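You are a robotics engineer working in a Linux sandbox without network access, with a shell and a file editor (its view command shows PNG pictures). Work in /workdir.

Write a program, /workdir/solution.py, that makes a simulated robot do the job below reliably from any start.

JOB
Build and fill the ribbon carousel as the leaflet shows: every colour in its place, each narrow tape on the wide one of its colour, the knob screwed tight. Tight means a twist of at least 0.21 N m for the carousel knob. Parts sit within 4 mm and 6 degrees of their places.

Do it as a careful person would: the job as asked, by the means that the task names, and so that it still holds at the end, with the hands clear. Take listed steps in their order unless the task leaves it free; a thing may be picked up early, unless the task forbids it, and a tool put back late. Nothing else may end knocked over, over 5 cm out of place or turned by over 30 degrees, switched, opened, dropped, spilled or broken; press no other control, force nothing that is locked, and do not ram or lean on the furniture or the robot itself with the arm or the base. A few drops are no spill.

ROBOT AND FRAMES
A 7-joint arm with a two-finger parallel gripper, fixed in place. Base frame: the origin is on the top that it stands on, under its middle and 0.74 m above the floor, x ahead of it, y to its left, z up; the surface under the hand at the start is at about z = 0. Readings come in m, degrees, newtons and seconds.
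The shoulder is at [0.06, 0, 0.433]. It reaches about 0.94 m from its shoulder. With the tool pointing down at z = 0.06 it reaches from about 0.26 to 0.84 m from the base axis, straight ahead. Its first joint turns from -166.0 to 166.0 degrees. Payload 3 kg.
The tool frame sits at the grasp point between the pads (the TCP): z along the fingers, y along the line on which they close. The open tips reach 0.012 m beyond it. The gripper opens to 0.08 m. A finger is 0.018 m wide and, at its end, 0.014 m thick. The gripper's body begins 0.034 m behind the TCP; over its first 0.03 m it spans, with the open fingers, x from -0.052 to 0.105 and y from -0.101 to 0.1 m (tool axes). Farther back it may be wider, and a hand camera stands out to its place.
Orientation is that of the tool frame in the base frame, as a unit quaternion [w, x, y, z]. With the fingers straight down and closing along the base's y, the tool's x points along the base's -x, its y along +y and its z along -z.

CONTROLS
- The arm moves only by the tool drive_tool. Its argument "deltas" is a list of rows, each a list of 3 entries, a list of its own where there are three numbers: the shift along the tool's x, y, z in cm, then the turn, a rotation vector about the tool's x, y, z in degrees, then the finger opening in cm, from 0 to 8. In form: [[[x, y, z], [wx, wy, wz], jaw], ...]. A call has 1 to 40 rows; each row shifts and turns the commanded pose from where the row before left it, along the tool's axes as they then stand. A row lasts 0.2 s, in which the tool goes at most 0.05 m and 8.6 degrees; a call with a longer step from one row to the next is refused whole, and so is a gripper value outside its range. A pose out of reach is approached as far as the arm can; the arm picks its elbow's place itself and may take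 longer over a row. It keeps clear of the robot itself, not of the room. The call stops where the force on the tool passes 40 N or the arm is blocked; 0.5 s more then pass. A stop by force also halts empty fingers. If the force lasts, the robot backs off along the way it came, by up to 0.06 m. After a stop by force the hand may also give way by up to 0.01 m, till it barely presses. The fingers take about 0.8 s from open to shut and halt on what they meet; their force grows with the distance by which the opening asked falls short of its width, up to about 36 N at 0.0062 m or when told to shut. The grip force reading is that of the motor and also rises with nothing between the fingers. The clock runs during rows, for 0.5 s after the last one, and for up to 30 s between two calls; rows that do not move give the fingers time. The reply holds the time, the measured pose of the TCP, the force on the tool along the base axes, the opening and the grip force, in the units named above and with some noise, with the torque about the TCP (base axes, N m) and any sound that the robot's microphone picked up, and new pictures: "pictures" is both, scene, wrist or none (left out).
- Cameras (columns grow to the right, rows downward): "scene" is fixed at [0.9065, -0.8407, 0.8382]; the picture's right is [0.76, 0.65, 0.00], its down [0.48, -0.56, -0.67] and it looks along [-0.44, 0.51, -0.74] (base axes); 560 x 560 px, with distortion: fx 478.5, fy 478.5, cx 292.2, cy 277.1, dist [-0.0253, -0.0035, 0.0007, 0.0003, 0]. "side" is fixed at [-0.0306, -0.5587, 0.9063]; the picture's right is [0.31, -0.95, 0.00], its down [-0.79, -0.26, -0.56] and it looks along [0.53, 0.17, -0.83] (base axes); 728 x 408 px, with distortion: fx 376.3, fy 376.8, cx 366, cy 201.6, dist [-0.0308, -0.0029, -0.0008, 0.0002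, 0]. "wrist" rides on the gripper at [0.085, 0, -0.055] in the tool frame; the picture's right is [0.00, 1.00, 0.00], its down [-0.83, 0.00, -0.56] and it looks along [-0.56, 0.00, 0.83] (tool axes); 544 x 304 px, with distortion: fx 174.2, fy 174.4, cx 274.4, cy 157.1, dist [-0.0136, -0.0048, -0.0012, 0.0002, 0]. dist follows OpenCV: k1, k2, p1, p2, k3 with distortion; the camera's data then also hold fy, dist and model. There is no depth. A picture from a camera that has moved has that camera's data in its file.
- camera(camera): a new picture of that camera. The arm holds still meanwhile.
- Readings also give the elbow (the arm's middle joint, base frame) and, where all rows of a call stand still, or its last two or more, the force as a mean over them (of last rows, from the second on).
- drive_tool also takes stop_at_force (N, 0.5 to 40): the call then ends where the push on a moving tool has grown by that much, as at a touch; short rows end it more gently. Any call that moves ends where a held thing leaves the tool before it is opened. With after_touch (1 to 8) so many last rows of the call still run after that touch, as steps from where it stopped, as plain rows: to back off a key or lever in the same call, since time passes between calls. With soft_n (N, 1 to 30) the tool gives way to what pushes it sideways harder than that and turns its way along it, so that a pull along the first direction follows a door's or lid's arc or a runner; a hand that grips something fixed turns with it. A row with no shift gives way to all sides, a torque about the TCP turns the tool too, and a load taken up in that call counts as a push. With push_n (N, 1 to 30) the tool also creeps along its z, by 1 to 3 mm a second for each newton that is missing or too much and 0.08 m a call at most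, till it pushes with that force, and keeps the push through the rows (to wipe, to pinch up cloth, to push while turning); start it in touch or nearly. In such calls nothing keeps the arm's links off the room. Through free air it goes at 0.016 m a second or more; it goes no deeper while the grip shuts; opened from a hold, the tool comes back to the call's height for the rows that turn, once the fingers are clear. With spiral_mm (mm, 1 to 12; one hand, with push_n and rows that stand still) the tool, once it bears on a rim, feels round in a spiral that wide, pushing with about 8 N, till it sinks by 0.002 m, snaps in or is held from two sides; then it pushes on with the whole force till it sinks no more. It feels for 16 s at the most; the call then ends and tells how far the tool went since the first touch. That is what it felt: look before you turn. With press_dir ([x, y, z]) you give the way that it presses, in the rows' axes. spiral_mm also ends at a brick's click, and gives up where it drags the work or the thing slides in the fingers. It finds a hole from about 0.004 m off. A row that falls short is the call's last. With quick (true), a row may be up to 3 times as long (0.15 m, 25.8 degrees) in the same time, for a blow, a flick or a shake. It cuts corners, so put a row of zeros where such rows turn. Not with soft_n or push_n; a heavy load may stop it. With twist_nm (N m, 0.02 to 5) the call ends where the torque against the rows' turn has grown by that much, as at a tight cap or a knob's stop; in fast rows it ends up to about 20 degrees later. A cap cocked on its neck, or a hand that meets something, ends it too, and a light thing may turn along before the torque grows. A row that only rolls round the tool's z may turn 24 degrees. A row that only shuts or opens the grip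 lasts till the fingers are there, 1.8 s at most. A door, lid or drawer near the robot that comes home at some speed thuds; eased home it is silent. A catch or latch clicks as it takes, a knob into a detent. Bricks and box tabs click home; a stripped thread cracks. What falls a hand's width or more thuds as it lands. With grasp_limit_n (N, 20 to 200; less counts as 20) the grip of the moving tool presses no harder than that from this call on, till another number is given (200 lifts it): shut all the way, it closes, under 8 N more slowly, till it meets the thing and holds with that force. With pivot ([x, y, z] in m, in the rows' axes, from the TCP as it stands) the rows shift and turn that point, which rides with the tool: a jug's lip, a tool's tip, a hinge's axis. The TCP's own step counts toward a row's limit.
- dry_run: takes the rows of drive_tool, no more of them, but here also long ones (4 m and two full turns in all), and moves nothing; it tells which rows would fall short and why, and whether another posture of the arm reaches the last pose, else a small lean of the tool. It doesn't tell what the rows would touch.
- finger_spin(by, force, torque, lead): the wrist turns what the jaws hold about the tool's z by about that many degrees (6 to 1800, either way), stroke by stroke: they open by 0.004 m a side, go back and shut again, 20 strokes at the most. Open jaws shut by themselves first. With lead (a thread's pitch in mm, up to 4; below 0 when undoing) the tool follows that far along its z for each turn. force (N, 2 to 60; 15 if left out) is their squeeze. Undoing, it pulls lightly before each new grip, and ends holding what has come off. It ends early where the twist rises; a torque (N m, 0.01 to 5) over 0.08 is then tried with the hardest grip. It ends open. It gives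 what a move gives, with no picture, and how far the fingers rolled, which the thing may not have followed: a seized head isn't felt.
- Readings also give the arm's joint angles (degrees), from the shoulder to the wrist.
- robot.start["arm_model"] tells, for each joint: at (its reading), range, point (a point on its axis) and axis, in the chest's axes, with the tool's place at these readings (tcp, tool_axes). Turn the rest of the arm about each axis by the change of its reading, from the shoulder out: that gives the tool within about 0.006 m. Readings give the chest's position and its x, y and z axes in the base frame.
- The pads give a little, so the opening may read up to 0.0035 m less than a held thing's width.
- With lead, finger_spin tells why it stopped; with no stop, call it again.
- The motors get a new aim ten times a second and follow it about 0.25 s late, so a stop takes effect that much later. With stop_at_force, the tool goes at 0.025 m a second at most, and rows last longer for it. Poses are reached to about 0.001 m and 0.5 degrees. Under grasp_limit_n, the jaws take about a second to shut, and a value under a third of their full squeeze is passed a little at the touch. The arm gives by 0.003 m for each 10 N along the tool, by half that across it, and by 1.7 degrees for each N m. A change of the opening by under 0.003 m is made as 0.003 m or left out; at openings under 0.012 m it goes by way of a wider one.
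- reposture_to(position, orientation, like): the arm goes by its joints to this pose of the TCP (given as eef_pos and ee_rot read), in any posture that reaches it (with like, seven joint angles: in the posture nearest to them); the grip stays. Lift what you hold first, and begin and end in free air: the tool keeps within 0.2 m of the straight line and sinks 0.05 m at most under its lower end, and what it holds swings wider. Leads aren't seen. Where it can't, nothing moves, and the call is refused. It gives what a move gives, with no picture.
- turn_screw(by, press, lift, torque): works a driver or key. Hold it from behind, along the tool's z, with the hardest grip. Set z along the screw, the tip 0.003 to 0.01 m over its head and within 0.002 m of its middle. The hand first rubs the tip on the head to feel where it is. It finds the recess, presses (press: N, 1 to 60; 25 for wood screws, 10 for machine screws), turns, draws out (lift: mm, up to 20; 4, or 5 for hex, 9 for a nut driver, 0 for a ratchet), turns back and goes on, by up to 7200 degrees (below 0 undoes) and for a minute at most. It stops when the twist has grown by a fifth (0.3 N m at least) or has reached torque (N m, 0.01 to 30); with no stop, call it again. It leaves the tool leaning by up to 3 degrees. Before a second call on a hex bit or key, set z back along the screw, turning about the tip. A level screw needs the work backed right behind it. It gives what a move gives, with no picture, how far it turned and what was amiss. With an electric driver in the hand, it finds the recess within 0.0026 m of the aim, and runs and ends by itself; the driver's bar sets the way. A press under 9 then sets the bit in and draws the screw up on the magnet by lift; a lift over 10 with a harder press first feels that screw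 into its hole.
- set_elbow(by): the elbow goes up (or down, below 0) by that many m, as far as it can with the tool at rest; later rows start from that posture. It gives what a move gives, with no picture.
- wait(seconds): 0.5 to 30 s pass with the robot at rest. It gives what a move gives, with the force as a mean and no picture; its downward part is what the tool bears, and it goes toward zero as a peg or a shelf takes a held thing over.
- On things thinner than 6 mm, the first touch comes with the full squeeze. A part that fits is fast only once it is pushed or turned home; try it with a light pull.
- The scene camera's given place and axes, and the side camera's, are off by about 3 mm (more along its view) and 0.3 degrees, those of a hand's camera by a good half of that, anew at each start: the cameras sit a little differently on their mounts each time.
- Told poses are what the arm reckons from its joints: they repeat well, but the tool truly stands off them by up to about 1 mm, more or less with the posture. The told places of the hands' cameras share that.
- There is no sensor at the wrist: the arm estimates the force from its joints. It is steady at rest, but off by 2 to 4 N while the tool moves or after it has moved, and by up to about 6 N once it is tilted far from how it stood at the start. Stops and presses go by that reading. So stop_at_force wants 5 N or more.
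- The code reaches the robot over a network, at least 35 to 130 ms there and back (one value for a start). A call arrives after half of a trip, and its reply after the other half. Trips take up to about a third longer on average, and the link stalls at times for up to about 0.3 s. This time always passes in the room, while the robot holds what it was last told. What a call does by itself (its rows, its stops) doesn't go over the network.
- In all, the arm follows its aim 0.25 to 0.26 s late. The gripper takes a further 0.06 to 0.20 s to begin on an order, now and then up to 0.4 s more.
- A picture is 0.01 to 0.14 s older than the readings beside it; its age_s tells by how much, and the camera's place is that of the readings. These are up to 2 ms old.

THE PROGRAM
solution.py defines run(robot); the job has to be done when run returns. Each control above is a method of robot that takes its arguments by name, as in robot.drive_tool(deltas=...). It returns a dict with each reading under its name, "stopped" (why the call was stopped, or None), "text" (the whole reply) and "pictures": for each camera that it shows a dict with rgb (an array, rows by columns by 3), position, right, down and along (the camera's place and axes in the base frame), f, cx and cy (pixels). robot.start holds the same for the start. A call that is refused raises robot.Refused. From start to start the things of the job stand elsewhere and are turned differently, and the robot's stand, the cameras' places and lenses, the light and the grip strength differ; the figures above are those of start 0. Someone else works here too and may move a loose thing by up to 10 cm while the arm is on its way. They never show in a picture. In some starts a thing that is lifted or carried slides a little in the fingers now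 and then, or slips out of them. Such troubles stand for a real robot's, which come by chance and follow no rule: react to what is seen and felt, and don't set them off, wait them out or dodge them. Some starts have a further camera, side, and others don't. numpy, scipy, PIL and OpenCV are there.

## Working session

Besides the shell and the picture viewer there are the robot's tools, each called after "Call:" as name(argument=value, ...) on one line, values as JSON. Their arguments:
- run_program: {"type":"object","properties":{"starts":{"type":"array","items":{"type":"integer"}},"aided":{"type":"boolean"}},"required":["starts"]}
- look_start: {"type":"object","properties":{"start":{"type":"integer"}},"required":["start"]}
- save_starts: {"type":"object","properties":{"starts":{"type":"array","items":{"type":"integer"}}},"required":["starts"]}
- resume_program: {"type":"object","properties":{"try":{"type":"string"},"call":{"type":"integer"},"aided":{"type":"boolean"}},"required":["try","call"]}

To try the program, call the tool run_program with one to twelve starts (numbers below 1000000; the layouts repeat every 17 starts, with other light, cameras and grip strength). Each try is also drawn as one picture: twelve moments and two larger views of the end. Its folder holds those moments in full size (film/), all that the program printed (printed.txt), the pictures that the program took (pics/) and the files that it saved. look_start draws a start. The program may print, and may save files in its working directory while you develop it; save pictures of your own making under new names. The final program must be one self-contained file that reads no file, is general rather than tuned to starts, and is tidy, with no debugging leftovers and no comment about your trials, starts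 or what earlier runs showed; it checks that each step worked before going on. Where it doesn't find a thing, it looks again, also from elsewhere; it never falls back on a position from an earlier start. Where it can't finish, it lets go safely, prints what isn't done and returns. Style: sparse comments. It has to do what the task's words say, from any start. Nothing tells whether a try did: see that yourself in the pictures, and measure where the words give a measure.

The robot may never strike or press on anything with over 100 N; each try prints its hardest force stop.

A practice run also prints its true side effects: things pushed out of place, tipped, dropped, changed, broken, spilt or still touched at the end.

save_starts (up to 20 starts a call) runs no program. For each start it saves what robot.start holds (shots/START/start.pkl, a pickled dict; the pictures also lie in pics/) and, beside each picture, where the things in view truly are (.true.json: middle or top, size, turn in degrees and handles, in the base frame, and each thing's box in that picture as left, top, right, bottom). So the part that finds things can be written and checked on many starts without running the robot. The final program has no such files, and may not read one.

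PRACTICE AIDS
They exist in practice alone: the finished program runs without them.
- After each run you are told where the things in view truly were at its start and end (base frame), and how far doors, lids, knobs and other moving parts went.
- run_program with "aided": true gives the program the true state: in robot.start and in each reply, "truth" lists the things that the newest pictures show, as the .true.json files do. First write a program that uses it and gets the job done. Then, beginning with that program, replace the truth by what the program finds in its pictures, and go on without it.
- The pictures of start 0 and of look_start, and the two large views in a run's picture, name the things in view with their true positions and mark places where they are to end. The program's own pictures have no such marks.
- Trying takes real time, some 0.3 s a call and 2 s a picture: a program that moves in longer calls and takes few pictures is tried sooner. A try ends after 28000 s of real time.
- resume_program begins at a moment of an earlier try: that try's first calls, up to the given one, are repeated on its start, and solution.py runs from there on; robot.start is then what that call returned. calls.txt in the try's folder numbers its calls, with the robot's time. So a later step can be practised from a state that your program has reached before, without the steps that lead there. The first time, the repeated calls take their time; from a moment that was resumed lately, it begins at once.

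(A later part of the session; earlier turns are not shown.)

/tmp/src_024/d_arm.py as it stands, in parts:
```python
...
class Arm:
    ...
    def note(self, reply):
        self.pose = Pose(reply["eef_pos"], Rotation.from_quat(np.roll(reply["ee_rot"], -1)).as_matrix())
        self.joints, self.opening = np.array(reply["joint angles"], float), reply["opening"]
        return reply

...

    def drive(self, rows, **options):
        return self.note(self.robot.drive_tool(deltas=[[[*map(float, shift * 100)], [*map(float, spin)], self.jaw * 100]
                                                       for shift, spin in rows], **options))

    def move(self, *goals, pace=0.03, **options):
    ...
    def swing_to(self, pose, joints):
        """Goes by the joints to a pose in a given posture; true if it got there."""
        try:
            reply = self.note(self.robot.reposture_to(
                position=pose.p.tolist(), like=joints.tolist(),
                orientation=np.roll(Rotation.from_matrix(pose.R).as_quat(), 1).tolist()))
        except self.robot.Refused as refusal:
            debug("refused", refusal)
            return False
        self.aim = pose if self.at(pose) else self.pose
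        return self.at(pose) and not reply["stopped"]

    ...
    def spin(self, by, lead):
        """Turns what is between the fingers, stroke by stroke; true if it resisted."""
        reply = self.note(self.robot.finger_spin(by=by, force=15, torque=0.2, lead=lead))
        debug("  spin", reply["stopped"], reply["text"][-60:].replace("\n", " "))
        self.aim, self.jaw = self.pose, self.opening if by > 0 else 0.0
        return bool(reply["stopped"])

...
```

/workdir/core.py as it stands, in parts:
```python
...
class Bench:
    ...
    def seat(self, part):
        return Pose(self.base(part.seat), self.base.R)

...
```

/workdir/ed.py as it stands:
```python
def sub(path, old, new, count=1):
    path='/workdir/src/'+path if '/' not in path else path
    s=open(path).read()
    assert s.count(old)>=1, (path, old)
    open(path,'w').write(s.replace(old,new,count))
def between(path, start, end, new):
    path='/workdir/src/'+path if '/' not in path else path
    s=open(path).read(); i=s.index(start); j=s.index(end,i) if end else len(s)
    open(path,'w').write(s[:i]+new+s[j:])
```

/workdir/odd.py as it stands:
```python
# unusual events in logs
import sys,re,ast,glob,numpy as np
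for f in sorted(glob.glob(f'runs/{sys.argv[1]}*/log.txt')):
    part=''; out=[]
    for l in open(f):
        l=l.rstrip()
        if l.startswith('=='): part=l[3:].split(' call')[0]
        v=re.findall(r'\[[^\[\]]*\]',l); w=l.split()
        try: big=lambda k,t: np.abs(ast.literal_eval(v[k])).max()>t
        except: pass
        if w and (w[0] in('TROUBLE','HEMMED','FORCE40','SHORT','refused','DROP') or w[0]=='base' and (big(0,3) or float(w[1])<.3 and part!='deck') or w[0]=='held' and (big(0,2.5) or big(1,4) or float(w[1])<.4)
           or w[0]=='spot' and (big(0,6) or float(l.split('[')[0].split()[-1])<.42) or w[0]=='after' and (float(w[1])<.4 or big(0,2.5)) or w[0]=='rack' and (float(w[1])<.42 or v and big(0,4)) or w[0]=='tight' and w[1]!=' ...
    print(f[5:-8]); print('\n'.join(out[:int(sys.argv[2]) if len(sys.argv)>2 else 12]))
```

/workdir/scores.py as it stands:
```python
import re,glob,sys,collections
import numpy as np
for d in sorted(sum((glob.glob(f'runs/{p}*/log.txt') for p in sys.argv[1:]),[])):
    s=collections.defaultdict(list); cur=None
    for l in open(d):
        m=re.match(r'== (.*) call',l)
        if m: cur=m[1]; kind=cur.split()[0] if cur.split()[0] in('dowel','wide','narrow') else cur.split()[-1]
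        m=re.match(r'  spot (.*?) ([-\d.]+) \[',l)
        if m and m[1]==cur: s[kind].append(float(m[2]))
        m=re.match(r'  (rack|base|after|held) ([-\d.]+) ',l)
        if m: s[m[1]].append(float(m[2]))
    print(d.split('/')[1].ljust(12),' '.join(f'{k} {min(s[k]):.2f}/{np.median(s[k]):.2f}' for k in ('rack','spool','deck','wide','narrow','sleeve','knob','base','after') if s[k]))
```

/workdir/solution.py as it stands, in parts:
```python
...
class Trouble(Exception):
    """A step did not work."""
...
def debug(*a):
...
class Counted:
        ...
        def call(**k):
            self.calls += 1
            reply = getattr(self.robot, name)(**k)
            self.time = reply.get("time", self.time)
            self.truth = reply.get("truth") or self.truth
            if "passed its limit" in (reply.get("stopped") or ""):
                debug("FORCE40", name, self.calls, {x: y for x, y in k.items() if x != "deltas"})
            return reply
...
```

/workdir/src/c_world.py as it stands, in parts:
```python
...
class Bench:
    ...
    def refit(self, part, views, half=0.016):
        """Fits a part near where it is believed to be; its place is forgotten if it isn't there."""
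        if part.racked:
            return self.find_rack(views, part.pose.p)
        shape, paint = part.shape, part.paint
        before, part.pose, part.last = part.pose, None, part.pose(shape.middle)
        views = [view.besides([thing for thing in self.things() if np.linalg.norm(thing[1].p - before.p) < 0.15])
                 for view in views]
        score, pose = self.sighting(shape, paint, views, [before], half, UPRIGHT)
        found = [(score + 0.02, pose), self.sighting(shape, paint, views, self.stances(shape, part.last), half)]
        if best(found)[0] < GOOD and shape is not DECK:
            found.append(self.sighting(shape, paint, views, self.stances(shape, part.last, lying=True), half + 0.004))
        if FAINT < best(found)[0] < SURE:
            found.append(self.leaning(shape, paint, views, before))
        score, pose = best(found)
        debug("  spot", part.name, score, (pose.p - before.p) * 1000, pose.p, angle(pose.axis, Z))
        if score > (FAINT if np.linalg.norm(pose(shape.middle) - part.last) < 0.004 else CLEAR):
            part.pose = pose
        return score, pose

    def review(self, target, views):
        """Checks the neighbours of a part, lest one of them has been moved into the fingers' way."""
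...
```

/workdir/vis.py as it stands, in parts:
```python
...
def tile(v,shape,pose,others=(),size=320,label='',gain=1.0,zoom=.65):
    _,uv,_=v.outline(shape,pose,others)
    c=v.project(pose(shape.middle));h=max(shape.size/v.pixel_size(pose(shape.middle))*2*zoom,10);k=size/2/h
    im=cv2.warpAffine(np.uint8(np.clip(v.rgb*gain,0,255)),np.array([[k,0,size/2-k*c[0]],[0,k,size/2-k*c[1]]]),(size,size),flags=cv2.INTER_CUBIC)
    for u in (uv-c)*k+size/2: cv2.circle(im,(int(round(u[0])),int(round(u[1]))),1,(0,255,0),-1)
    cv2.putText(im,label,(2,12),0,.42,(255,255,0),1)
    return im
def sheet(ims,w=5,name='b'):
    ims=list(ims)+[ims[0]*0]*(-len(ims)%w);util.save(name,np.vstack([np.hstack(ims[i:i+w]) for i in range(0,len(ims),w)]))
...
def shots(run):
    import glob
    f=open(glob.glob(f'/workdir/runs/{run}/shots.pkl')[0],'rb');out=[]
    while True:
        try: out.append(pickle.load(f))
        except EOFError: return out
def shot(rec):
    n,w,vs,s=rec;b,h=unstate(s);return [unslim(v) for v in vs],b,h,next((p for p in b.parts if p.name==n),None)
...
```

```bash
cd /workdir && python3 - <<'EOF'
from ed import *
sub('c_world.py','''            part.pose = pose
        return score, pose

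    def review''','''            part.pose = pose

    def review''')
sub('d_arm.py','''    def drive(self, rows, **options):
        return self.note(self.robot.drive_tool(deltas=[[[*map(float, shift * 100)], [*map(float, spin)], self.jaw * 100]
                                                       for shift, spin in rows], **options))
''','''    def call(self, control, **arguments):
        try:
            return self.note(getattr(self.robot, control)(**arguments))
        except self.robot.Refused as refusal:
            debug("refused", refusal)
            raise Trouble(f"{control} was refused: {refusal}") from refusal

    def drive(self, rows, **options):
        deltas = [[[*map(float, shift * 100)], [*map(float, spin)], self.jaw * 100] for shift, spin in rows]
        return self.call("drive_tool", deltas=deltas, **options)
''')
sub('d_arm.py','''            reply = self.note(self.robot.reposture_to(
                position=pose.p.tolist(), like=joints.tolist(),
                orientation=np.roll(Rotation.from_matrix(pose.R).as_quat(), 1).tolist()))
        except self.robot.Refused as refusal:
            debug("refused", refusal)
            return False
''','''            reply = self.call("reposture_to", position=pose.p.tolist(), like=joints.tolist(),
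                              orientation=np.roll(Rotation.from_matrix(pose.R).as_quat(), 1).tolist())
        except Trouble:
            return False
''')
sub('d_arm.py','''self.note(self.robot.finger_spin(by=by, force=15, torque=0.2, lead=lead))''','''self.call("finger_spin", by=by, force=15, torque=0.2, lead=lead)''')
EOF
./build.sh; grep -n "^DROPS\|^STOP_AFTER\|^SALT" solution.py
```

```text
1918:DROPS = {}
1942:SALT = 0
1943:STOP_AFTER = None
```

Call:
run_program(starts=[34,35,36,37,38,39])

```text
start 34: the program ran to its end; ended at 602 s after 322 calls; force stops 0; side effects: none; picture: runs/026_start34/film.png
truly, at the start (base frame, m): spool dowel middle [0.392, -0.478, 0.038], turned 0.0 degrees; ribbon spool middle [0.31, -0.268, 0.022], turned 0.0 degrees; spool dowel middle [0.437, -0.478, 0.038], turned 0.0 degrees; ribbon spool middle [0.591, -0.438, 0.022], turned -89.0 degrees; spool dowel middle [0.482, -0.478, 0.038], turned 0.0 degrees; ribbon spool middle [0.61, -0.268, 0.022], turned 0.0 degrees; spool dowel middle [0.527, -0.478, 0.038], turned 0.0 degrees; ribbon spool middle [0.31, -0.358, 0.022], turned 0.0 degrees; carousel deck middle [0.17, -0.303, 0.035], turned 0.0 degrees; wide washi tape roll middle [0.708, -0.362, 0.022], turned 95.0 degrees; narrow washi tape roll middle [0.336, -0.547, 0.015], turned 96.0 degrees; wide washi tape roll middle [0.151, -0.467, 0.022], turned 151.0 degrees; narrow washi tape roll middle [0.854, -0.263, 0.013], turned 19.0 degrees; wide washi tape roll middle [0.69, -0.241, 0.022], turned -79.0 degrees; narrow washi tape roll middle [0.785, -0.204, 0.014], turned 4.0 degrees; wide washi tape roll middle [0.755, -0.479, 0.022], turned 29.0 degrees
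truly, at the end (base frame, m): spool dowel middle [0.522, -0.323, 0.044], turned 0.0 degrees; ribbon spool middle [0.523, -0.323, 0.044], turned -90.0 degrees; spool dowel middle [0.46, -0.261, 0.044], turned 165.0 degrees; ribbon spool middle [0.46, -0.26, 0.044], turned -166.0 degrees; spool dowel middle [0.398, -0.323, 0.044], turned -4.0 degrees; ribbon spool middle [0.397, -0.324, 0.044], turned -39.0 degrees; spool dowel middle [0.46, -0.385, 0.044], turned 116.0 degrees; ribbon spool middle [0.46, -0.386, 0.044], turned 10.0 degrees; carousel deck middle [0.46, -0.324, 0.089], turned 89.0 degrees; wide washi tape roll middle [0.499, -0.286, 0.082], turned 26.0 degrees; narrow washi tape roll middle [0.499, -0.286, 0.102], turned -154.0 degrees; wide washi tape roll middle [0.423, -0.285, 0.082], turned 50.0 degrees; narrow washi tape roll middle [0.854, -0.263, 0.013], turned 18.0 degrees; wide washi tape roll middle [0.421, -0.361, 0.082], turned -62.0 degrees; narrow washi tape roll middle [0.421, -0.361, 0.102], turned 4.0 degrees; wide washi tape roll middle [0.497, -0.363, 0.082], turned 138.0 degrees
Stopped: a step of the leaflet could not be finished.
Not done: narrow blue tape, sleeve, knob.

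start 35: the program ran to its end; ended at 758 s after 375 calls; force stops 1, the hardest at 40 N; side effects: none; picture: runs/026_start35/film.png
truly, at the start (base frame, m): spool dowel middle [0.428, -0.458, 0.038], turned 90.0 degrees; ribbon spool middle [0.218, -0.54, 0.022], turned 90.0 degrees; spool dowel middle [0.428, -0.413, 0.038], turned 90.0 degrees; ribbon spool middle [0.308, -0.24, 0.022], turned 90.0 degrees; spool dowel middle [0.428, -0.368, 0.038], turned 90.0 degrees; ribbon spool middle [0.228, -0.213, 0.022], turned -37.0 degrees; spool dowel middle [0.428, -0.323, 0.038], turned 90.0 degrees; ribbon spool middle [0.507, -0.506, 0.019], turned -66.0 degrees; carousel deck middle [0.253, -0.68, 0.035], turned 90.0 degrees; wide washi tape roll middle [0.483, -0.181, 0.022], turned -120.0 degrees; narrow washi tape roll middle [0.485, -0.386, 0.017], turned 142.0 degrees; wide washi tape roll middle [0.383, -0.566, 0.022], turned 175.0 degrees; narrow washi tape roll middle [0.374, -0.04, 0.017], turned -162.0 degrees; wide washi tape roll middle [0.479, -0.088, 0.022], turned 151.0 degrees; narrow washi tape roll middle [0.337, -0.167, 0.017], turned 131.0 degrees; wide washi tape roll middle [0.429, -0.262, 0.022], turned -113.0 degrees
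truly, at the end (base frame, m): spool dowel middle [0.272, -0.328, 0.044], turned -100.0 degrees; ribbon spool middle [0.272, -0.327, 0.044], turned 10.0 degrees; spool dowel middle [0.21, -0.39, 0.044], turned 94.0 degrees; ribbon spool middle [0.21, -0.39, 0.044], turned 170.0 degrees; spool dowel middle [0.273, -0.452, 0.044], turned -176.0 degrees; ribbon spool middle [0.273, -0.451, 0.044], turned 3.0 degrees; spool dowel middle [0.334, -0.39, 0.044], turned -80.0 degrees; ribbon spool middle [0.335, -0.39, 0.044], turned -90.0 degrees; carousel deck middle [0.273, -0.39, 0.088], turned 92.0 degrees; wide washi tape roll middle [0.233, -0.353, 0.081], turned -168.0 degrees; narrow washi tape roll middle [0.233, -0.353, 0.101], turned 74.0 degrees; wide washi tape roll middle [0.235, -0.429, 0.081], turned -124.0 degrees; narrow washi tape roll middle [0.235, -0.43, 0.101], turned 58.0 degrees; wide washi tape roll middle [0.312, -0.427, 0.082], turned 163.0 degrees; narrow washi tape roll middle [0.313, -0.428, 0.102], turned -38.0 degrees; wide washi tape roll middle [0.309, -0.351, 0.081], turned -142.0 degrees
The carousel is built and its knob is tight.

start 36: the program ran to its end; ended at 793 s after 389 calls; force stops 0; side effects: none; picture: runs/026_start36/film.png
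truly, at the start (base frame, m): spool dowel middle [0.616, 0.01, 0.038], turned 45.0 degrees; ribbon spool middle [0.409, 0.1, 0.022], turned 45.0 degrees; spool dowel middle [0.647, 0.042, 0.038], turned 45.0 degrees; ribbon spool middle [0.81, 0.369, 0.022], turned -119.0 degrees; spool dowel middle [0.679, 0.074, 0.038], turned 45.0 degrees; ribbon spool middle [0.716, 0.207, 0.022], turned 136.0 degrees; spool dowel middle [0.711, 0.106, 0.038], turned 45.0 degrees; ribbon spool middle [0.472, 0.037, 0.022], turned 45.0 degrees; carousel deck middle [0.37, -0.056, 0.035], turned -41.0 degrees; wide washi tape roll middle [0.734, 0.313, 0.022], turned 45.0 degrees; narrow washi tape roll middle [0.576, -0.091, 0.017], turned 96.0 degrees; wide washi tape roll middle [0.503, -0.122, 0.022], turned -94.0 degrees; narrow washi tape roll middle [0.678, 0.468, 0.013], turned 51.0 degrees; wide washi tape roll middle [0.695, 0.377, 0.022], turned -10.0 degrees; narrow washi tape roll middle [0.799, 0.275, 0.017], turned 0.0 degrees; wide washi tape roll middle [0.782, 0.103, 0.022], turned 0.0 degrees
truly, at the end (base frame, m): spool dowel middle [0.597, 0.211, 0.044], turned 51.0 degrees; ribbon spool middle [0.596, 0.21, 0.044], turned 51.0 degrees; spool dowel middle [0.51, 0.211, 0.044], turned 42.0 degrees; ribbon spool middle [0.509, 0.209, 0.044], turned 11.0 degrees; spool dowel middle [0.51, 0.123, 0.044], turned -43.0 degrees; ribbon spool middle [0.511, 0.122, 0.044], turned 12.0 degrees; spool dowel middle [0.597, 0.123, 0.044], turned 29.0 degrees; ribbon spool middle [0.598, 0.123, 0.044], turned 20.0 degrees; carousel deck middle [0.554, 0.167, 0.088], turned -46.0 degrees; wide washi tape roll middle [0.554, 0.22, 0.081], turned -100.0 degrees;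 narrow washi tape roll middle [0.554, 0.221, 0.101], turned 71.0 degrees; wide washi tape roll middle [0.499, 0.167, 0.081], turned -131.0 degrees; narrow washi tape roll middle [0.5, 0.168, 0.101], turned -132.0 degrees; wide washi tape roll middle [0.552, 0.113, 0.081], turned -131.0 degrees; narrow washi tape roll middle [0.553, 0.113, 0.101], turned -116.0 degrees; wide washi tape roll middle [0.607, 0.166, 0.082], turned -1.0 degrees
wide green tape: the wide green tape left the fingers; trying again
The carousel is built and its knob is tight.

start 37: the program ran to its end; ended at 755 s after 366 calls; force stops 0; side effects: none; picture: runs/026_start37/film.png
truly, at the start (base frame, m): spool dowel middle [0.545, -0.06, 0.038], turned 45.0 degrees; ribbon spool middle [0.355, -0.007, 0.022], turned -144.0 degrees; spool dowel middle [0.577, -0.029, 0.038], turned 45.0 degrees; ribbon spool middle [0.781, 0.089, 0.022], turned 113.0 degrees; spool dowel middle [0.608, 0.003, 0.038], turned 45.0 degrees; ribbon spool middle [0.579, 0.197, 0.022], turned -124.0 degrees; spool dowel middle [0.64, 0.035, 0.038], turned 45.0 degrees; ribbon spool middle [0.68, 0.0, 0.022], turned -162.0 degrees; carousel deck middle [0.264, -0.094, 0.035], turned 45.0 degrees; wide washi tape roll middle [0.706, 0.294, 0.022], turned -4.0 degrees; narrow washi tape roll middle [0.496, -0.165, 0.017], turned -89.0 degrees; wide washi tape roll middle [0.442, -0.108, 0.022], turned 71.0 degrees; narrow washi tape roll middle [0.65, 0.435, 0.014], turned 122.0 degrees; wide washi tape roll middle [0.559, 0.284, 0.022], turned -66.0 degrees; narrow washi tape roll middle [0.737, 0.202, 0.017], turned -93.0 degrees; wide washi tape roll middle [0.567, -0.122,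 0.022], turned -61.0 degrees
truly, at the end (base frame, m): spool dowel middle [0.526, 0.14, 0.044], turned 131.0 degrees; ribbon spool middle [0.526, 0.141, 0.044], turned -148.0 degrees; spool dowel middle [0.439, 0.139, 0.044], turned -130.0 degrees; ribbon spool middle [0.438, 0.139, 0.044], turned -1.0 degrees; spool dowel middle [0.44, 0.052, 0.044], turned 61.0 degrees; ribbon spool middle [0.439, 0.051, 0.044], turned -129.0 degrees; spool dowel middle [0.527, 0.053, 0.044], turned 153.0 degrees; ribbon spool middle [0.528, 0.052, 0.044], turned -177.0 degrees; carousel deck middle [0.483, 0.096, 0.088], turned 137.0 degrees; wide washi tape roll middle [0.481, 0.15, 0.081], turned -166.0 degrees; narrow washi tape roll middle [0.48, 0.15, 0.101], turned -121.0 degrees; wide washi tape roll middle [0.429, 0.093, 0.081], turned -34.0 degrees; narrow washi tape roll middle [0.429, 0.094, 0.101], turned 142.0 degrees; wide washi tape roll middle [0.485, 0.042, 0.082], turned -81.0 degrees; narrow washi tape roll middle [0.485, 0.042, 0.102], turned -147.0 degrees; wide washi tape roll middle [0.538, 0.098, 0.081], turned 107.0 degrees
The carousel is built and its knob is tight.

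start 38: the program ran to its end; ended at 1541 s after 780 calls; force stops 8, the hardest at 40 N; side effects: none; picture: runs/026_start38/film.png
truly, at the start (base frame, m): spool dowel middle [0.428, -0.458, 0.038], turned 90.0 degrees; ribbon spool middle [0.194, -0.547, 0.022], turned -147.0 degrees; spool dowel middle [0.428, -0.413, 0.038], turned 90.0 degrees; ribbon spool middle [0.486, -0.373, 0.022], turned 117.0 degrees; spool dowel middle [0.428, -0.368, 0.038], turned 90.0 degrees; ribbon spool middle [0.481, -0.27, 0.022], turned -18.0 degrees; spool dowel middle [0.428, -0.323, 0.038], turned 90.0 degrees; ribbon spool middle [0.308, -0.54, 0.022], turned 90.0 degrees; carousel deck middle [0.253, -0.68, 0.035], turned 90.0 degrees; wide washi tape roll middle [0.353, -0.243, 0.022], turned 13.0 degrees; narrow washi tape roll middle [0.4, -0.597, 0.017], turned -14.0 degrees; wide washi tape roll middle [0.399, -0.692, 0.022], turned -53.0 degrees; narrow washi tape roll middle [0.187, -0.166, 0.017], turned -59.0 degrees; wide washi tape roll middle [0.262, -0.012, 0.022], turned 70.0 degrees; narrow washi tape roll middle [0.487, -0.16, 0.017], turned -28.0 degrees; wide washi tape roll middle [0.406, -0.128, 0.022], turned 147.0 degrees
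truly, at the end (base frame, m): spool dowel middle [0.266, -0.314, 0.044], turned 1.0 degrees; ribbon spool middle [0.265, -0.314, 0.044], turned 121.0 degrees; spool dowel middle [0.203, -0.375, 0.044], turned 89.0 degrees; ribbon spool middle [0.203, -0.374, 0.044], turned 115.0 degrees; spool dowel middle [0.264, -0.438, 0.044], turned 179.0 degrees; ribbon spool middle [0.264, -0.437, 0.044], turned -29.0 degrees; spool dowel middle [0.327, -0.377, 0.044], turned -81.0 degrees; ribbon spool middle [0.326, -0.376, 0.044], turned 68.0 degrees; carousel deck middle [0.265, -0.376, 0.089], turned 90.0 degrees; wide washi tape roll middle [0.227, -0.338, 0.082], turned -20.0 degrees; narrow washi tape roll middle [0.226, -0.337, 0.102], turned -178.0 degrees; wide washi tape roll middle [0.227, -0.413, 0.082], turned 116.0 degrees; narrow washi tape roll middle [0.227, -0.413, 0.102], turned -113.0 degrees; wide washi tape roll middle [0.304, -0.415, 0.082], turned 13.0 degrees; narrow washi tape roll middle [0.304, -0.414, 0.102], turned 139.0 degrees; wide washi tape roll middle [0.304, -0.337, 0.082], turned -40.0 degrees
orange spool: the orange spool left the fingers; trying again
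sleeve: the sleeve is not to be seen; trying again
sleeve: the sleeve is not to be seen; trying again
sleeve: the sleeve is not to be seen; trying again
sleeve: the sleeve is not to be seen; trying again
Stopped: a step of the leaflet could not be finished.
Not done: sleeve, knob.

start 39: the program ran to its end; ended at 835 s after 421 calls; force stops 0; side effects: none; picture: runs/026_start39/film.png
truly, at the start (base frame, m): spool dowel middle [0.393, -0.478, 0.038], turned 0.0 degrees; ribbon spool middle [0.31, -0.249, 0.022], turned -111.0 degrees; spool dowel middle [0.438, -0.478, 0.038], turned 0.0 degrees; ribbon spool middle [0.809, -0.384, 0.022], turned 153.0 degrees; spool dowel middle [0.483, -0.478, 0.038], turned 0.0 degrees; ribbon spool middle [0.746, -0.492, 0.022], turned -156.0 degrees; spool dowel middle [0.528, -0.478, 0.038], turned 0.0 degrees; ribbon spool middle [0.308, -0.518, 0.022], turned -57.0 degrees; carousel deck middle [0.17, -0.303, 0.035], turned 0.0 degrees; wide washi tape roll middle [0.45, -0.552, 0.019], turned -115.0 degrees; narrow washi tape roll middle [0.303, -0.443, 0.017], turned -171.0 degrees; wide washi tape roll middle [0.21, -0.499, 0.022], turned 20.0 degrees; narrow washi tape roll middle [0.765, -0.218, 0.017], turned -111.0 degrees; wide washi tape roll middle [0.607, -0.516, 0.022], turned 104.0 degrees; narrow washi tape roll middle [0.63, -0.333, 0.017], turned 0.0 degrees; wide washi tape roll middle [0.319, -0.36, 0.022], turned -93.0 degrees
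truly, at the end (base frame, m): spool dowel middle [0.521, -0.324, 0.044], turned -6.0 degrees; ribbon spool middle [0.522, -0.325, 0.044], turned 54.0 degrees; spool dowel middle [0.46, -0.262, 0.044], turned 3.0 degrees; ribbon spool middle [0.46, -0.263, 0.044], turned 62.0 degrees; spool dowel middle [0.397, -0.323, 0.044], turned 91.0 degrees; ribbon spool middle [0.398, -0.324, 0.044], turned -56.0 degrees; spool dowel middle [0.459, -0.386, 0.044], turned 142.0 degrees; ribbon spool middle [0.459, -0.387, 0.044], turned -38.0 degrees; carousel deck middle [0.46, -0.324, 0.088], turned 0.0 degrees; wide washi tape roll middle [0.498, -0.286, 0.081], turned -145.0 degrees; narrow washi tape roll middle [0.499, -0.285, 0.101], turned 129.0 degrees; wide washi tape roll middle [0.422, -0.286, 0.081], turned -60.0 degrees; narrow washi tape roll middle [0.421, -0.286, 0.101], turned 120.0 degrees; wide washi tape roll middle [0.421, -0.361, 0.081], turned 41.0 degrees; narrow washi tape roll middle [0.422, -0.362, 0.101], turned 9.0 degrees; wide washi tape roll middle [0.498, -0.362, 0.082], turned -34.0 degrees
The carousel is built and its knob is tight.
```

```bash
cd /workdir; python3 odd.py 026 14 | cut -c1-210; python3 scores.py 026; grep -n "== narrow blue" -A14 runs/026_start34/log.txt | cut -c1-160 | head -50
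```

```text
026_start34
   dowel 3: held 0.761 [0.03, -0.09, 8.12] [0.02, 0.14, 0.0]
   purple spool: spot purple spool 0.079 [11.84, -26.67, 26.09] [0.6032, -0.4658, 0.0345] 88.135
   narrow blue tape: HEMMED narrow blue tape [0.8523, -0.2653, 0.0056] [0.3, -0.01, 0.95]
   narrow blue tape: HEMMED narrow blue tape [0.8523, -0.2653, 0.0056] [0.3, -0.01, 0.95]
   narrow blue tape: HEMMED narrow blue tape [0.8517, -0.2637, 0.0052] [0.29, -0.0, 0.96]
   narrow blue tape: HEMMED narrow blue tape [0.8518, -0.2636, 0.0051] [0.29, -0.01, 0.96]
   narrow blue tape: HEMMED narrow blue tape [0.8517, -0.2639, 0.0051] [0.29, -0.0, 0.96]
   narrow blue tape: HEMMED narrow blue tape [0.8517, -0.2639, 0.0053] [0.29, -0.0, 0.96]
   narrow blue tape: HEMMED narrow blue tape [0.85, -0.26, 0.0] [0.29, -0.0, 0.96]
026_start35
   deck: FORCE40 drive_tool 164 {'push_n': 5, 'spiral_mm': 3, 'press_dir': [-0.0003618374391521512, -4.795639915730731e-05, 0.9999999333869
026_start36
   dowel 1: held 0.651 [0.09, -0.3, 13.36] [0.02, 0.07, -0.0]
   wide green tape: TROUBLE the wide green tape left the fingers [0.7695, 0.1139, 0.1133] 0.0
026_start37
   knob: spot knob 0.151 [19.72, 8.3, 11.44] [0.3998, -0.2533, 0.0204] 76.602
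026_start38
   dowel 4: rack 0.432 [-5.82, -2.15, -0.86]
   dowel 4: rack 0.523 [6.04, 1.43, 0.34]
   dowel 4: rack 0.382 [-7.52, -2.76, -0.25]
   dowel 4: rack 0.533 [7.56, 3.34, 0.22]
   dowel 4: rack 0.422 [-7.35, 0.45, 0.27]
   teal spool: spot narrow pink tape 0.443 [8.04, 0.34, -0.11] [0.4005, -0.5972, 0.0084] 0.037
   orange spool: TROUBLE the orange spool left the fingers [0.4731, -0.2953, 0.1062] 0.003
   sleeve: after 0.523 [-1.36, 0.94, 4.65] 0.153
   sleeve: spot sleeve 0.209 [1.1, 3.45, 0.0] [0.2734, -0.3864, 0.1027] 0.161
   sleeve: HEMMED sleeve [0.1, 0.22, 0.0] [-0.0, 0.0, 1.0]
   sleeve: HEMMED sleeve [0.1, 0.22, 0.0] [-0.0, 0.0, 1.0]
   sleeve: spot sleeve 0.097 [-10.44, 3.03, 11.21] [0.09, 0.22, 0.01] 90.832
   sleeve: TROUBLE the sleeve is not to be seen [0.2682, -0.7497, 0.1684] 0.036
   sleeve: FORCE40 reposture_to 507 {'position': [0.10281857600885884, 0.25823525083588206, 0.14], 'like': [53.85558366952629, 9.903047312510
026_start39
   sleeve: spot sleeve 0.462 [-0.23, -20.24, 6.28] [0.5444, -0.4662, 0.015] 40.089
   sleeve: spot sleeve 0.722 [0.32, 20.33, -5.9] [0.5447, -0.4459, 0.0091] 0.021
   sleeve: spot sleeve 0.465 [-1.11, -21.66, 4.85] [0.5436, -0.4675, 0.0139] 40.484
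   sleeve: spot sleeve 0.717 [1.23, 21.53, -4.92] [0.5448, -0.446, 0.009] 0.022
   sleeve: spot sleeve 0.476 [-0.86, -18.57, 8.03] [0.544, -0.4646, 0.017] 40.394
   sleeve: spot sleeve 0.706 [0.9, 18.56, -8.02] [0.5448, -0.446, 0.009] 0.028
   sleeve: spot sleeve 0.496 [-1.61, -20.24, 6.13] [0.5432, -0.4663, 0.0151] 40.945
   sleeve: spot sleeve 0.731 [1.61, 20.56, -6.1] [0.5449, -0.4457, 0.009] 0.027
   sleeve: spot sleeve 0.459 [-0.63, -15.85, 11.48] [0.5442, -0.4616, 0.0205] 40.913
   sleeve: spot sleeve 0.718 [0.67, 15.7, -11.47] [0.5449, -0.4459, 0.009] 0.03
026_start34  rack 0.59/0.68 spool 0.08/0.92 deck 0.70/0.73 wide 0.83/0.88 narrow 0.56/0.79 base 0.49/0.63 after 0.56/0.80
026_start35  rack 0.58/0.63 spool 0.86/0.92 deck 0.68/0.69 wide 0.80/0.88 narrow 0.70/0.81 sleeve 0.47/0.59 knob 0.66/0.75 base 0.50/0.62 after 0.52/0.80
026_start36  rack 0.66/0.72 spool 0.88/0.91 deck 0.68/0.71 wide 0.81/0.89 narrow 0.70/0.82 sleeve 0.47/0.55 knob 0.58/0.66 base 0.54/0.62 after 0.48/0.82
026_start37  rack 0.56/0.65 spool 0.88/0.91 deck 0.67/0.67 wide 0.82/0.90 narrow 0.74/0.81 sleeve 0.86/0.87 knob 0.15/0.74 base 0.53/0.62 after 0.53/0.82
026_start38  rack 0.38/0.53 spool 0.58/0.84 deck 0.49/0.50 wide 0.81/0.86 narrow 0.55/0.74 sleeve 0.03/0.18 base 0.49/0.58 after 0.44/0.72
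026_start39  rack 0.55/0.62 spool 0.83/0.88 deck 0.65/0.66 wide 0.71/0.85 narrow 0.61/0.76 sleeve 0.46/0.60 knob 0.76/0.77 base 0.51/0.61 after 0.62/0.77
262:== narrow blue tape call 269 t 436.1
263-HEMMED narrow blue tape [0.8523, -0.2653, 0.0056] [0.3, -0.01, 0.95]
264-== narrow pink tape call 269 t 436.1
265- grasp narrow pink tape 2.751 [-0.0, 0.39, -0.92] -57.7
266-route 1 [[0.336, -0.581, 0.093]] [-69.0, 57.0, 3.0, 79.0, 7.0, 65.0, -191.0]
267-  spot narrow pink tape 0.635 [0.16, 0.45, -0.05] [0.3357, -0.5447, 0.0076] 22.927
268- grasp narrow pink tape 2.75 [-0.0, 0.39, -0.92] -57.505
269-  spot narrow pink tape 0.563 [0.182, 0.0859, 0.3687] [0.3359, -0.5446, 0.008] 22.964
270-  force 29.2
271-  closed 0.043 0.044 [0.26, 0.0, 17.54]
272- berth 1.603 49.849
273-route 2 [[0.498, -0.285, 0.211], [0.498, -0.285, 0.151]] [-33.0, 26.0, 0.0, 132.0, 0.0, 22.0, 97.0]
274-  held 0.618 [-0.746, -0.0864, 0.1351] [0.01, 0.06, 0.0]
275-  base 0.633 [0.54, -0.41, 0.0] 0.166
276-   OFF [1.2, -0.27, 2.32]
--
282:== narrow blue tape call 285 t 471.2
283-HEMMED narrow blue tape [0.8523, -0.2653, 0.0056] [0.3, -0.01, 0.95]
284-route 1 [[0.814, -0.253, 0.14]] [-18.0, 74.0, 0.0, 43.0, -0.0, 64.0, -10.0]
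285-route 1 [[0.814, -0.253, 0.14]] [-18.0, 74.0, 0.0, 43.0, -0.0, 64.0, 100.0]
286-route 1 [[0.814, -0.253, 0.14]] [-19.0, 74.0, 0.0, 42.0, -0.0, 64.0, -150.0]
287-  spot narrow blue tape 0.821 [-0.52, 1.61, -0.34] [0.8517, -0.2637, 0.0052] 17.144
288:== narrow blue tape call 291 t 494.6
289-HEMMED narrow blue tape [0.8517, -0.2637, 0.0052] [0.29, -0.0, 0.96]
290-route 1 [[0.814, -0.251, 0.14]] [-18.0, 73.0, 0.0, 44.0, -0.0, 63.0, -10.0]
291-route 1 [[0.814, -0.251, 0.14]] [-18.0, 73.0, 0.0, 44.0, -0.0, 63.0, 100.0]
292-route 1 [[0.814, -0.251, 0.14]] [-18.0, 73.0, 0.0, 44.0, -0.0, 63.0, -150.0]
293-  spot narrow blue tape 0.822 [0.1, 0.12, -0.11] [0.8518, -0.2636, 0.0051] 17.057
294:== narrow blue tape call 297 t 517.5
295-HEMMED narrow blue tape [0.8518, -0.2636, 0.0051] [0.29, -0.01, 0.96]
296-route 1 [[0.814, -0.251, 0.14]] [-18.0, 73.0, 0.0, 44.0, -0.0, 63.0, -10.0]
297-route 1 [[0.814, -0.251, 0.14]] [-18.0, 73.0, 0.0, 44.0, -0.0, 63.0, 100.0]
298-route 1 [[0.814, -0.251, 0.14]] [-18.0, 73.0, 0.0, 44.0, -0.0, 63.0, -150.0]
299-  spot narrow blue tape 0.829 [-0.1873, -0.2796, 0.0061] [0.8517, -0.2639, 0.0051] 16.98
300:== narrow blue tape call 303 t 538.5
301-HEMMED narrow blue tape [0.8517, -0.2639, 0.0051] [0.29, -0.0, 0.96]
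302-route 1 [[0.814, -0.251, 0.14]] [-18.0, 73.0, 0.0, 44.0, -0.0, 63.0, -10.0]
303-route 1 [[0.814, -0.251, 0.14]] [-18.0, 73.0, 0.0, 44.0, -0.0, 63.0, 100.0]
304-route 1 [[0.814, -0.251, 0.14]] [-18.0, 73.0, 0.0, 44.0, -0.0, 63.0, -150.0]
305-  spot narrow blue tape 0.816 [0.04, 0.0, 0.15] [0.8517, -0.2639, 0.0053] 16.91
306:== narrow blue tape call 309 t 558.1
307-HEMMED narrow blue tape [0.8517, -0.2639, 0.0053] [0.29, -0.0, 0.96]
308-route 1 [[0.814, -0.251, 0.14]] [-18.0, 73.0, 0.0, 44.0, -0.0, 63.0, -10.0]
309-route 1 [[0.814, -0.251, 0.14]] [-18.0, 73.0, 0.0, 44.0, -0.0, 63.0, 100.0]
310-route 1 [[0.814, -0.251, 0.14]] [-18.0, 73.0, 0.0, 44.0, -0.0, 63.0, -150.0]
311-  spot narrow blue tape 0.818 [0.04, 0.09, -0.3] [0.85, -0.26, 0.0] 16.809
312:== narrow blue tape call 315 t 579.5
313-HEMMED narrow blue tape [0.85, -0.26, 0.0] [0.29, -0.0, 0.96]
314-route 1 [[0.814, -0.251, 0.14]] [-18.0, 73.0, 0.0, 44.0, -0.0, 63.0, -10.0]
315-route 1 [[0.814, -0.251, 0.14]] [-18.0, 73.0, 0.0, 44.0, -0.0, 63.0, 100.0]
```

```bash
cd /workdir && grep -n "== sleeve" -A62 runs/026_start38/log.txt | head -75 | cut -c1-170; grep -n FORCE40 runs/026_start38/log.txt | cut -c1-130; cat > /tmp/q.py <<'EOF'
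import sys; sys.path.insert(0,'/workdir')
from vis import *
r=shots('026_start38'); ims=[]
for i,rec in enumerate(r):
    if rec[0]=='sleeve' and len(ims)<12 and len(rec[2])<=3:
        vs,b,h,p=shot(rec)
        for v in vs:
            po=(v.hand.pose@h.pose) if h else p.pose or b.seat(p)
            ims.append(tile(v,p.shape,po,size=215,label=f'{i} {rec[1]}',zoom=1.3))
sheet(ims[:12],6)
EOF
python3 /tmp/q.py
```

```text
332:== sleeve call 361 t 637.7
333- grasp sleeve 2.931 [-0.43, 0.25, -0.87] 150.001
334-route 2 [[0.273, -0.219, 0.142], [0.25, -0.1, 0.098]] [-28.0, 18.0, -0.0, 165.0, 2.0, 27.0, -0.0]
335-  spot sleeve 0.934 [-1.55, 0.28, -0.08] [0.2159, -0.0805, 0.0086] 0.01
336- grasp sleeve 2.93 [-0.43, 0.25, -0.87] 149.996
337-  spot sleeve 0.754 [-0.6201, 0.5412, 0.3139] [0.2153, -0.0799, 0.0089] 0.077
338-  force 37.0
339-  closed 0.021 0.022 [-12.09, -0.0, 20.16]
340- berth 0.738 178.863
341-route 2 [[0.293, -0.228, 0.187], [0.274, -0.39, 0.188]] [-43.0, 19.0, -11.0, 134.0, -27.0, 50.0, -32.0]
342-  held 0.684 [0.01, -0.45, -0.23] [-0.01, -0.04, -0.0]
343-  base 0.596 [-0.02, -0.1, 0.0] -0.218
344-  gap [0.5, -0.36, 46.19] 0.0
345-  spiral stopped in row 2: it sank and bears again, or is held from two sides; the commanded pose is now the measured one
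346-  gap [-1.2, 1.34, 1.09] 0.0
347-  base 0.578 [-0.28, -0.18, 0.0] -0.088
348-  after 0.523 [-1.36, 0.94, 4.65] 0.153
349:== sleeve call 379 t 668.8
350- grasp sleeve 1.474 [-0.0, -0.0, -1.0] 90.0
351-route 2 [[0.28, -0.38, 0.204], [0.272, -0.39, 0.202]] [-61.0, 9.0, -0.0, 148.0, -0.0, 22.0, 29.0]
352-  spot sleeve 0.209 [1.1, 3.45, 0.0] [0.2734, -0.3864, 0.1027] 0.161
353-stock sleeve [0.25, 0.22, 0.2] 0.223
354-route 1 [[0.291, -0.425, 0.155]] [-61.0, 21.0, 0.0, 140.0, -0.0, 19.0, -10.0]
355-route 1 [[0.272, -0.39, 0.195]] [-61.0, 10.0, 0.0, 148.0, 0.0, 22.0, 100.0]
356-route 1 [[0.272, -0.39, 0.195]] [-61.0, 10.0, 0.0, 148.0, 0.0, 22.0, -150.0]
357-stock sleeve [0.26, 0.24, 0.21] 0.259
358-route 1 [[0.398, -0.63, 0.229]] [-51.0, 44.0, -13.0, 85.0, 12.0, 52.0, 112.0]
359-route 1 [[0.398, -0.39, 0.229]] [-0.0, 21.0, -47.0, 133.0, 27.0, 35.0, 112.0]
360-route 1 [[0.398, -0.15, 0.229]] [-13.0, -5.0, -12.0, 162.0, -3.0, 24.0, -202.0]
361-stock sleeve [0.33, 0.27, 0.26] 0.268
362-route 1 [[0.42, -0.715, 0.169]] [-63.0, 73.0, -0.0, 40.0, -0.0, 67.0, -63.0]
363-route 1 [[0.438, -0.57, 0.169]] [-56.0, 44.0, 0.0, 94.0, -0.0, 42.0, -56.0]
364-route 1 [[0.438, -0.39, 0.169]] [-46.0, 25.0, 0.0, 128.0, -0.0, 26.0, -46.0]
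365-route 1 [[0.438, -0.21, 0.169]] [-29.0, 14.0, 0.0, 150.0, 0.0, 17.0, -29.0]
366-route 1 [[0.438, -0.03, 0.169]] [-5.0, 8.0, 0.0, 159.0, 0.0, 12.0, -5.0]
367-route 1 [[0.268, -0.03, 0.169]] [-57.0, 13.0, 65.0, 165.0, 129.0, -15.0, -143.0]
368-route 1 [[0.296, -0.239, 0.169]] [-45.0, 4.0, 0.0, 167.0, 0.0, 9.0, -45.0]
369-route 1 [[0.268, -0.39, 0.209]] [-62.0, 8.0, 0.0, 149.0, 0.0, 24.0, -62.0]
370-route 1 [[0.268, -0.57, 0.169]] [-70.0, 33.0, 0.0, 114.0, -0.0, 33.0, -70.0]
371-route 1 [[0.268, -0.75, 0.169]] [-75.0, 63.0, -0.0, 58.0, -0.0, 59.0, -74.0]
372-stock sleeve [0.27, 0.23, 0.16] 0.271
373-HEMMED sleeve [0.1, 0.22, 0.0] [-0.0, 0.0, 1.0]
374:== sleeve call 415 t 743.5
375-HEMMED sleeve [0.1, 0.22, 0.0] [-0.0, 0.0, 1.0]
376-route 1 [[0.111, 0.308, 0.14]] [81.0, 10.0, 0.0, 169.0, 0.0, 1.0, -10.0]
377-route 1 [[0.103, 0.258, 0.14]] [54.0, 10.0, 8.0, 170.0, -72.0, 1.0, 43.0]
378-route 1 [[0.111, 0.308, 0.18]] [81.0, -1.0, 0.0, 171.0, 0.0, 10.0, -10.0]
379-route 1 [[0.096, 0.219, 0.14]] [122.0, 10.0, -17.0, 171.0, 97.0, 3.0, 47.0]
380-route 1 [[0.111, 0.308, 0.14]] [81.0, 10.0, 0.0, 169.0, 0.0, 1.0, 100.0]
381-route 1 [[0.103, 0.258, 0.14]] [100.0, 10.0, -1.0, 170.0, 69.0, 0.0, 69.0]
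382-route 1 [[0.111, 0.308, 0.14]] [81.0, 10.0, 0.0, 169.0, 0.0, 1.0, -150.0]
383-route 1 [[0.103, 0.258, 0.14]] [54.0, 10.0, 8.0, 170.0, -72.0, 1.0, -97.0]
384-route 1 [[0.111, 0.308, 0.18]] [81.0, -1.0, 0.0, 171.0, 0.0, 10.0, -150.0]
385-  spot sleeve 0.097 [-10.44, 3.03, 11.21] [0.09, 0.22, 0.01] 90.832
386:== sleeve call 445 t 820.3
387-route 1 [[0.111, 0.308, 0.14]] [81.0, 10.0, 0.0, 169.0, 0.0, 1.0, -55.0]
388-route 1 [[0.111, 0.308, 0.14]] [81.0, 10.0, 0.0, 169.0, 0.0, 1.0, 35.0]
389-route 1 [[0.103, 0.258, 0.14]] [54.0, 10.0, 8.0, 170.0, -72.0, 1.0, -2.0]
390-route 1 [[0.111, 0.308, 0.18]] [81.0, -1.0, 0.0, 171.0, 0.0, 10.0, 100.0]
391-route 1 [[0.111, 0.308, 0.14]] [66.0, 11.0, 6.0, 168.0, -32.0, 2.0, -192.0]
392-route 1 [[0.096, 0.219, 0.18]] [29.0, 13.0, 64.0, 160.0, 140.0, -18.0, -9.0]
393-route 1 [[0.09, 0.179, 0.14]] [45.0, 9.0, 10.0, 172.0, -120.0, 2.0, -56.0]
394-route 1 [[0.111, 0.308, 0.14]] [81.0, 10.0, 0.0, 169.0, 0.0, 1.0, -105.0]
395-route 1 [[0.103, 0.258, 0.14]] [54.0, 10.0, 8.0, 170.0, -72.0, 1.0, -52.0]
396-stock sleeve [0.18, 0.09, 0.08] 0.076
397-route 1 [[0.398, -0.63, 0.229]] [-51.0, 44.0, -13.0, 85.0, 12.0, 52.0, 112.0]
398-route 1 [[0.379, -0.595, 0.229]] [-50.0, 37.0, -13.0, 98.0, 11.0, 47.0, 112.0]
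399-route 1 [[0.398, -0.39, 0.229]] [-0.0, 21.0, -47.0, 133.0, 27.0, 35.0, 112.0]
400-route 1 [[0.398, -0.15, 0.229]] [-13.0, -5.0, -12.0, 162.0, -3.0, 24.0, -202.0]
401-stock sleeve [0.3, 0.3, 0.27] 0.296
402-route 1 [[0.42, -0.715, 0.169]] [-63.0, 73.0, -0.0, 40.0, -0.0, 67.0, -63.0]
403-route 1 [[0.438, -0.57, 0.169]] [-56.0, 44.0, 0.0, 94.0, -0.0, 42.0, -56.0]
404-route 1 [[0.438, -0.39, 0.169]] [-46.0, 25.0, 0.0, 128.0, -0.0, 26.0, -46.0]
405-route 1 [[0.438, -0.21, 0.169]] [-29.0, 14.0, 0.0, 150.0, 0.0, 17.0, -29.0]
406-route 1 [[0.438, -0.03, 0.169]] [-5.0, 8.0, 0.0, 159.0, 0.0, 12.0, -5.0]
416:FORCE40 reposture_to 507 {'position': [0.10281857600885884, 0.25823525083588206, 0.14], 'like': [53.85558366952629, 9.90304731
432:FORCE40 reposture_to 533 {'position': [0.11096303201388721, 0.3075674698855011, 0.18000000000000002], 'like': [80.648813007496
508:FORCE40 reposture_to 654 {'position': [0.09994885138222204, 0.2557491414467111, 0.14], 'like': [51.02410853618483, 10.01992244
511:FORCE40 reposture_to 661 {'position': [0.10763030355393399, 0.3051555711144258, 0.24000000000000002], 'like': [61.784174075787
513:FORCE40 reposture_to 664 {'position': [0.10763030355393399, 0.3051555711144258, 0.18000000000000002], 'like': [81.160186253659
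516:FORCE40 reposture_to 672 {'position': [0.08765852790748288, 0.17669885397836751, 0.14], 'like': [45.52207034732333, 9.09910745
518:FORCE40 reposture_to 675 {'position': [0.10763030355393399, 0.3051555711144258, 0.14], 'like': [81.17889566646215, 9.819496847
520:FORCE40 reposture_to 678 {'position': [0.09994885138222204, 0.2557491414467111, 0.14], 'like': [50.95412629937422, 10.02253373
```

View /workdir/view/b.png

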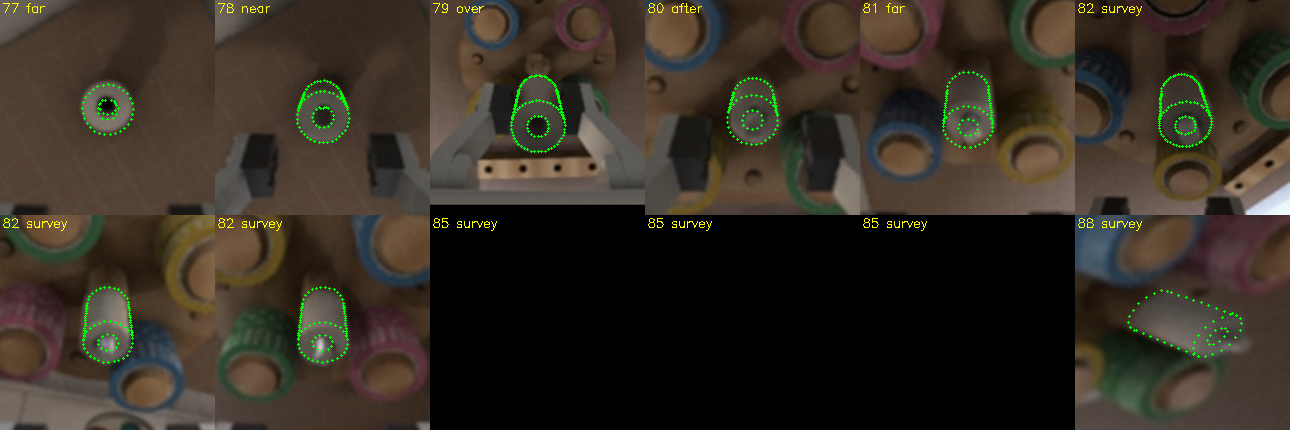

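```bash
cd /workdir && sed -n 505,509p runs/026_start38/calls.txt | cut -c1-420; sed -n 531,535p runs/026_start38/calls.txt | cut -c1-420; sed -n 412,434p runs/026_start38/log.txt | cut -c1-140; ls runs/026_start38/film; python3 - <<'EOF'
import cv2,glob
fs=sorted(glob.glob('/workdir/runs/026_start38/film/*.png'))
ims=[cv2.imread(f) for f in fs[6:12]]
print(ims[0].shape)
import numpy as np
ims=[cv2.resize(i,(430,int(430*i.shape[0]/i.shape[1]))) for i in ims]
cv2.imwrite('/workdir/view/b.png',np.vstack([np.hstack(ims[:3]),np.hstack(ims[3:])]))
EOF
```

```text
505 918.0 s drive_tool
506 919.8 s drive_tool
507 924.6 s reposture_to
508 928.4 s reposture_to
509 930.1 s drive_tool
531 999.5 s drive_tool
532 1005.5 s reposture_to
533 1010.1 s reposture_to
534 1010.9 s drive_tool
535 1011.0 s camera
stock sleeve [0.2, 0.13, 0.13] 0.204
TROUBLE the sleeve is not to be seen [0.2682, -0.7497, 0.1684] 0.036
== sleeve call 506 t 919.8
route 1 [[0.103, 0.258, 0.14]] [54.0, 10.0, 8.0, 170.0, -72.0, 1.0, 88.0]
FORCE40 reposture_to 507 {'position': [0.10281857600885884, 0.25823525083588206, 0.14], 'like': [53.85558366952629, 9.903047312510632, 7.736
route 1 [[0.111, 0.308, 0.24]] [81.0, -17.0, 0.0, 172.0, 0.0, 25.0, -10.0]
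route 1 [[0.111, 0.308, 0.18]] [81.0, -1.0, 0.0, 171.0, 0.0, 10.0, 35.0]
route 1 [[0.111, 0.308, 0.24]] [81.0, -17.0, 0.0, 172.0, 0.0, 25.0, 100.0]
route 1 [[0.103, 0.258, 0.18]] [16.0, -42.0, 93.0, 172.0, 84.0, 42.0, 48.0]
refused it found no way there; nothing moved
route 1 [[0.111, 0.308, 0.24]] [81.0, -17.0, 0.0, 172.0, 0.0, 25.0, 55.0]
route 1 [[0.103, 0.258, 0.14]] [54.0, 10.0, 8.0, 170.0, -72.0, 1.0, -142.0]
route 1 [[0.111, 0.308, 0.24]] [81.0, -17.0, 0.0, 172.0, 0.0, 25.0, -150.0]
   SHORT [-0.7, 2.1, -23.6] None [-72.0, 59.0, -10.0, 26.0, 9.0, 96.0, -77.0] rm is stretched; short by 0.008 m and 0.0 degrees)
joints allow a turn about the tool's z of: [200.0, -130.0]
chest position: [0.0002, 0.0001, 0.433]
chest axes: [[1.0, 0.0, 0.0], [0.0, 1.0, 0.0], [0.0, 0.0, 1.0]]
hardest press of base, trunk or arm so far: 49 N
stops so far: 27, the hardest at 40 N
route 1 [[0.111, 0.308, 0.18]] [81.0, -1.0, 0.0, 171.0, 0.0, 10.0, -105.0]
FORCE40 reposture_to 533 {'position': [0.11096303201388721, 0.3075674698855011, 0.18000000000000002], 'like': [80.6488130074968, -1.24033687
   SHORT [-0.7, 1.7, -23.4] None [-71.0, 59.0, -13.0, 26.0, 12.0, 96.0, -77.0] rm is stretched; short by 0.008 m and 0.0 degrees)
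joints allow a turn about the tool's z of: [200.0, -130.0]
00_0s.png
01_56s.png
02_114s.png
03_158s.png
04_227s.png
05_360s.png
06_509s.png
07_782s.png
08_918s.png
09_1093s.png
10_1345s.png
11_1541s.png
(400, 640, 3)
```

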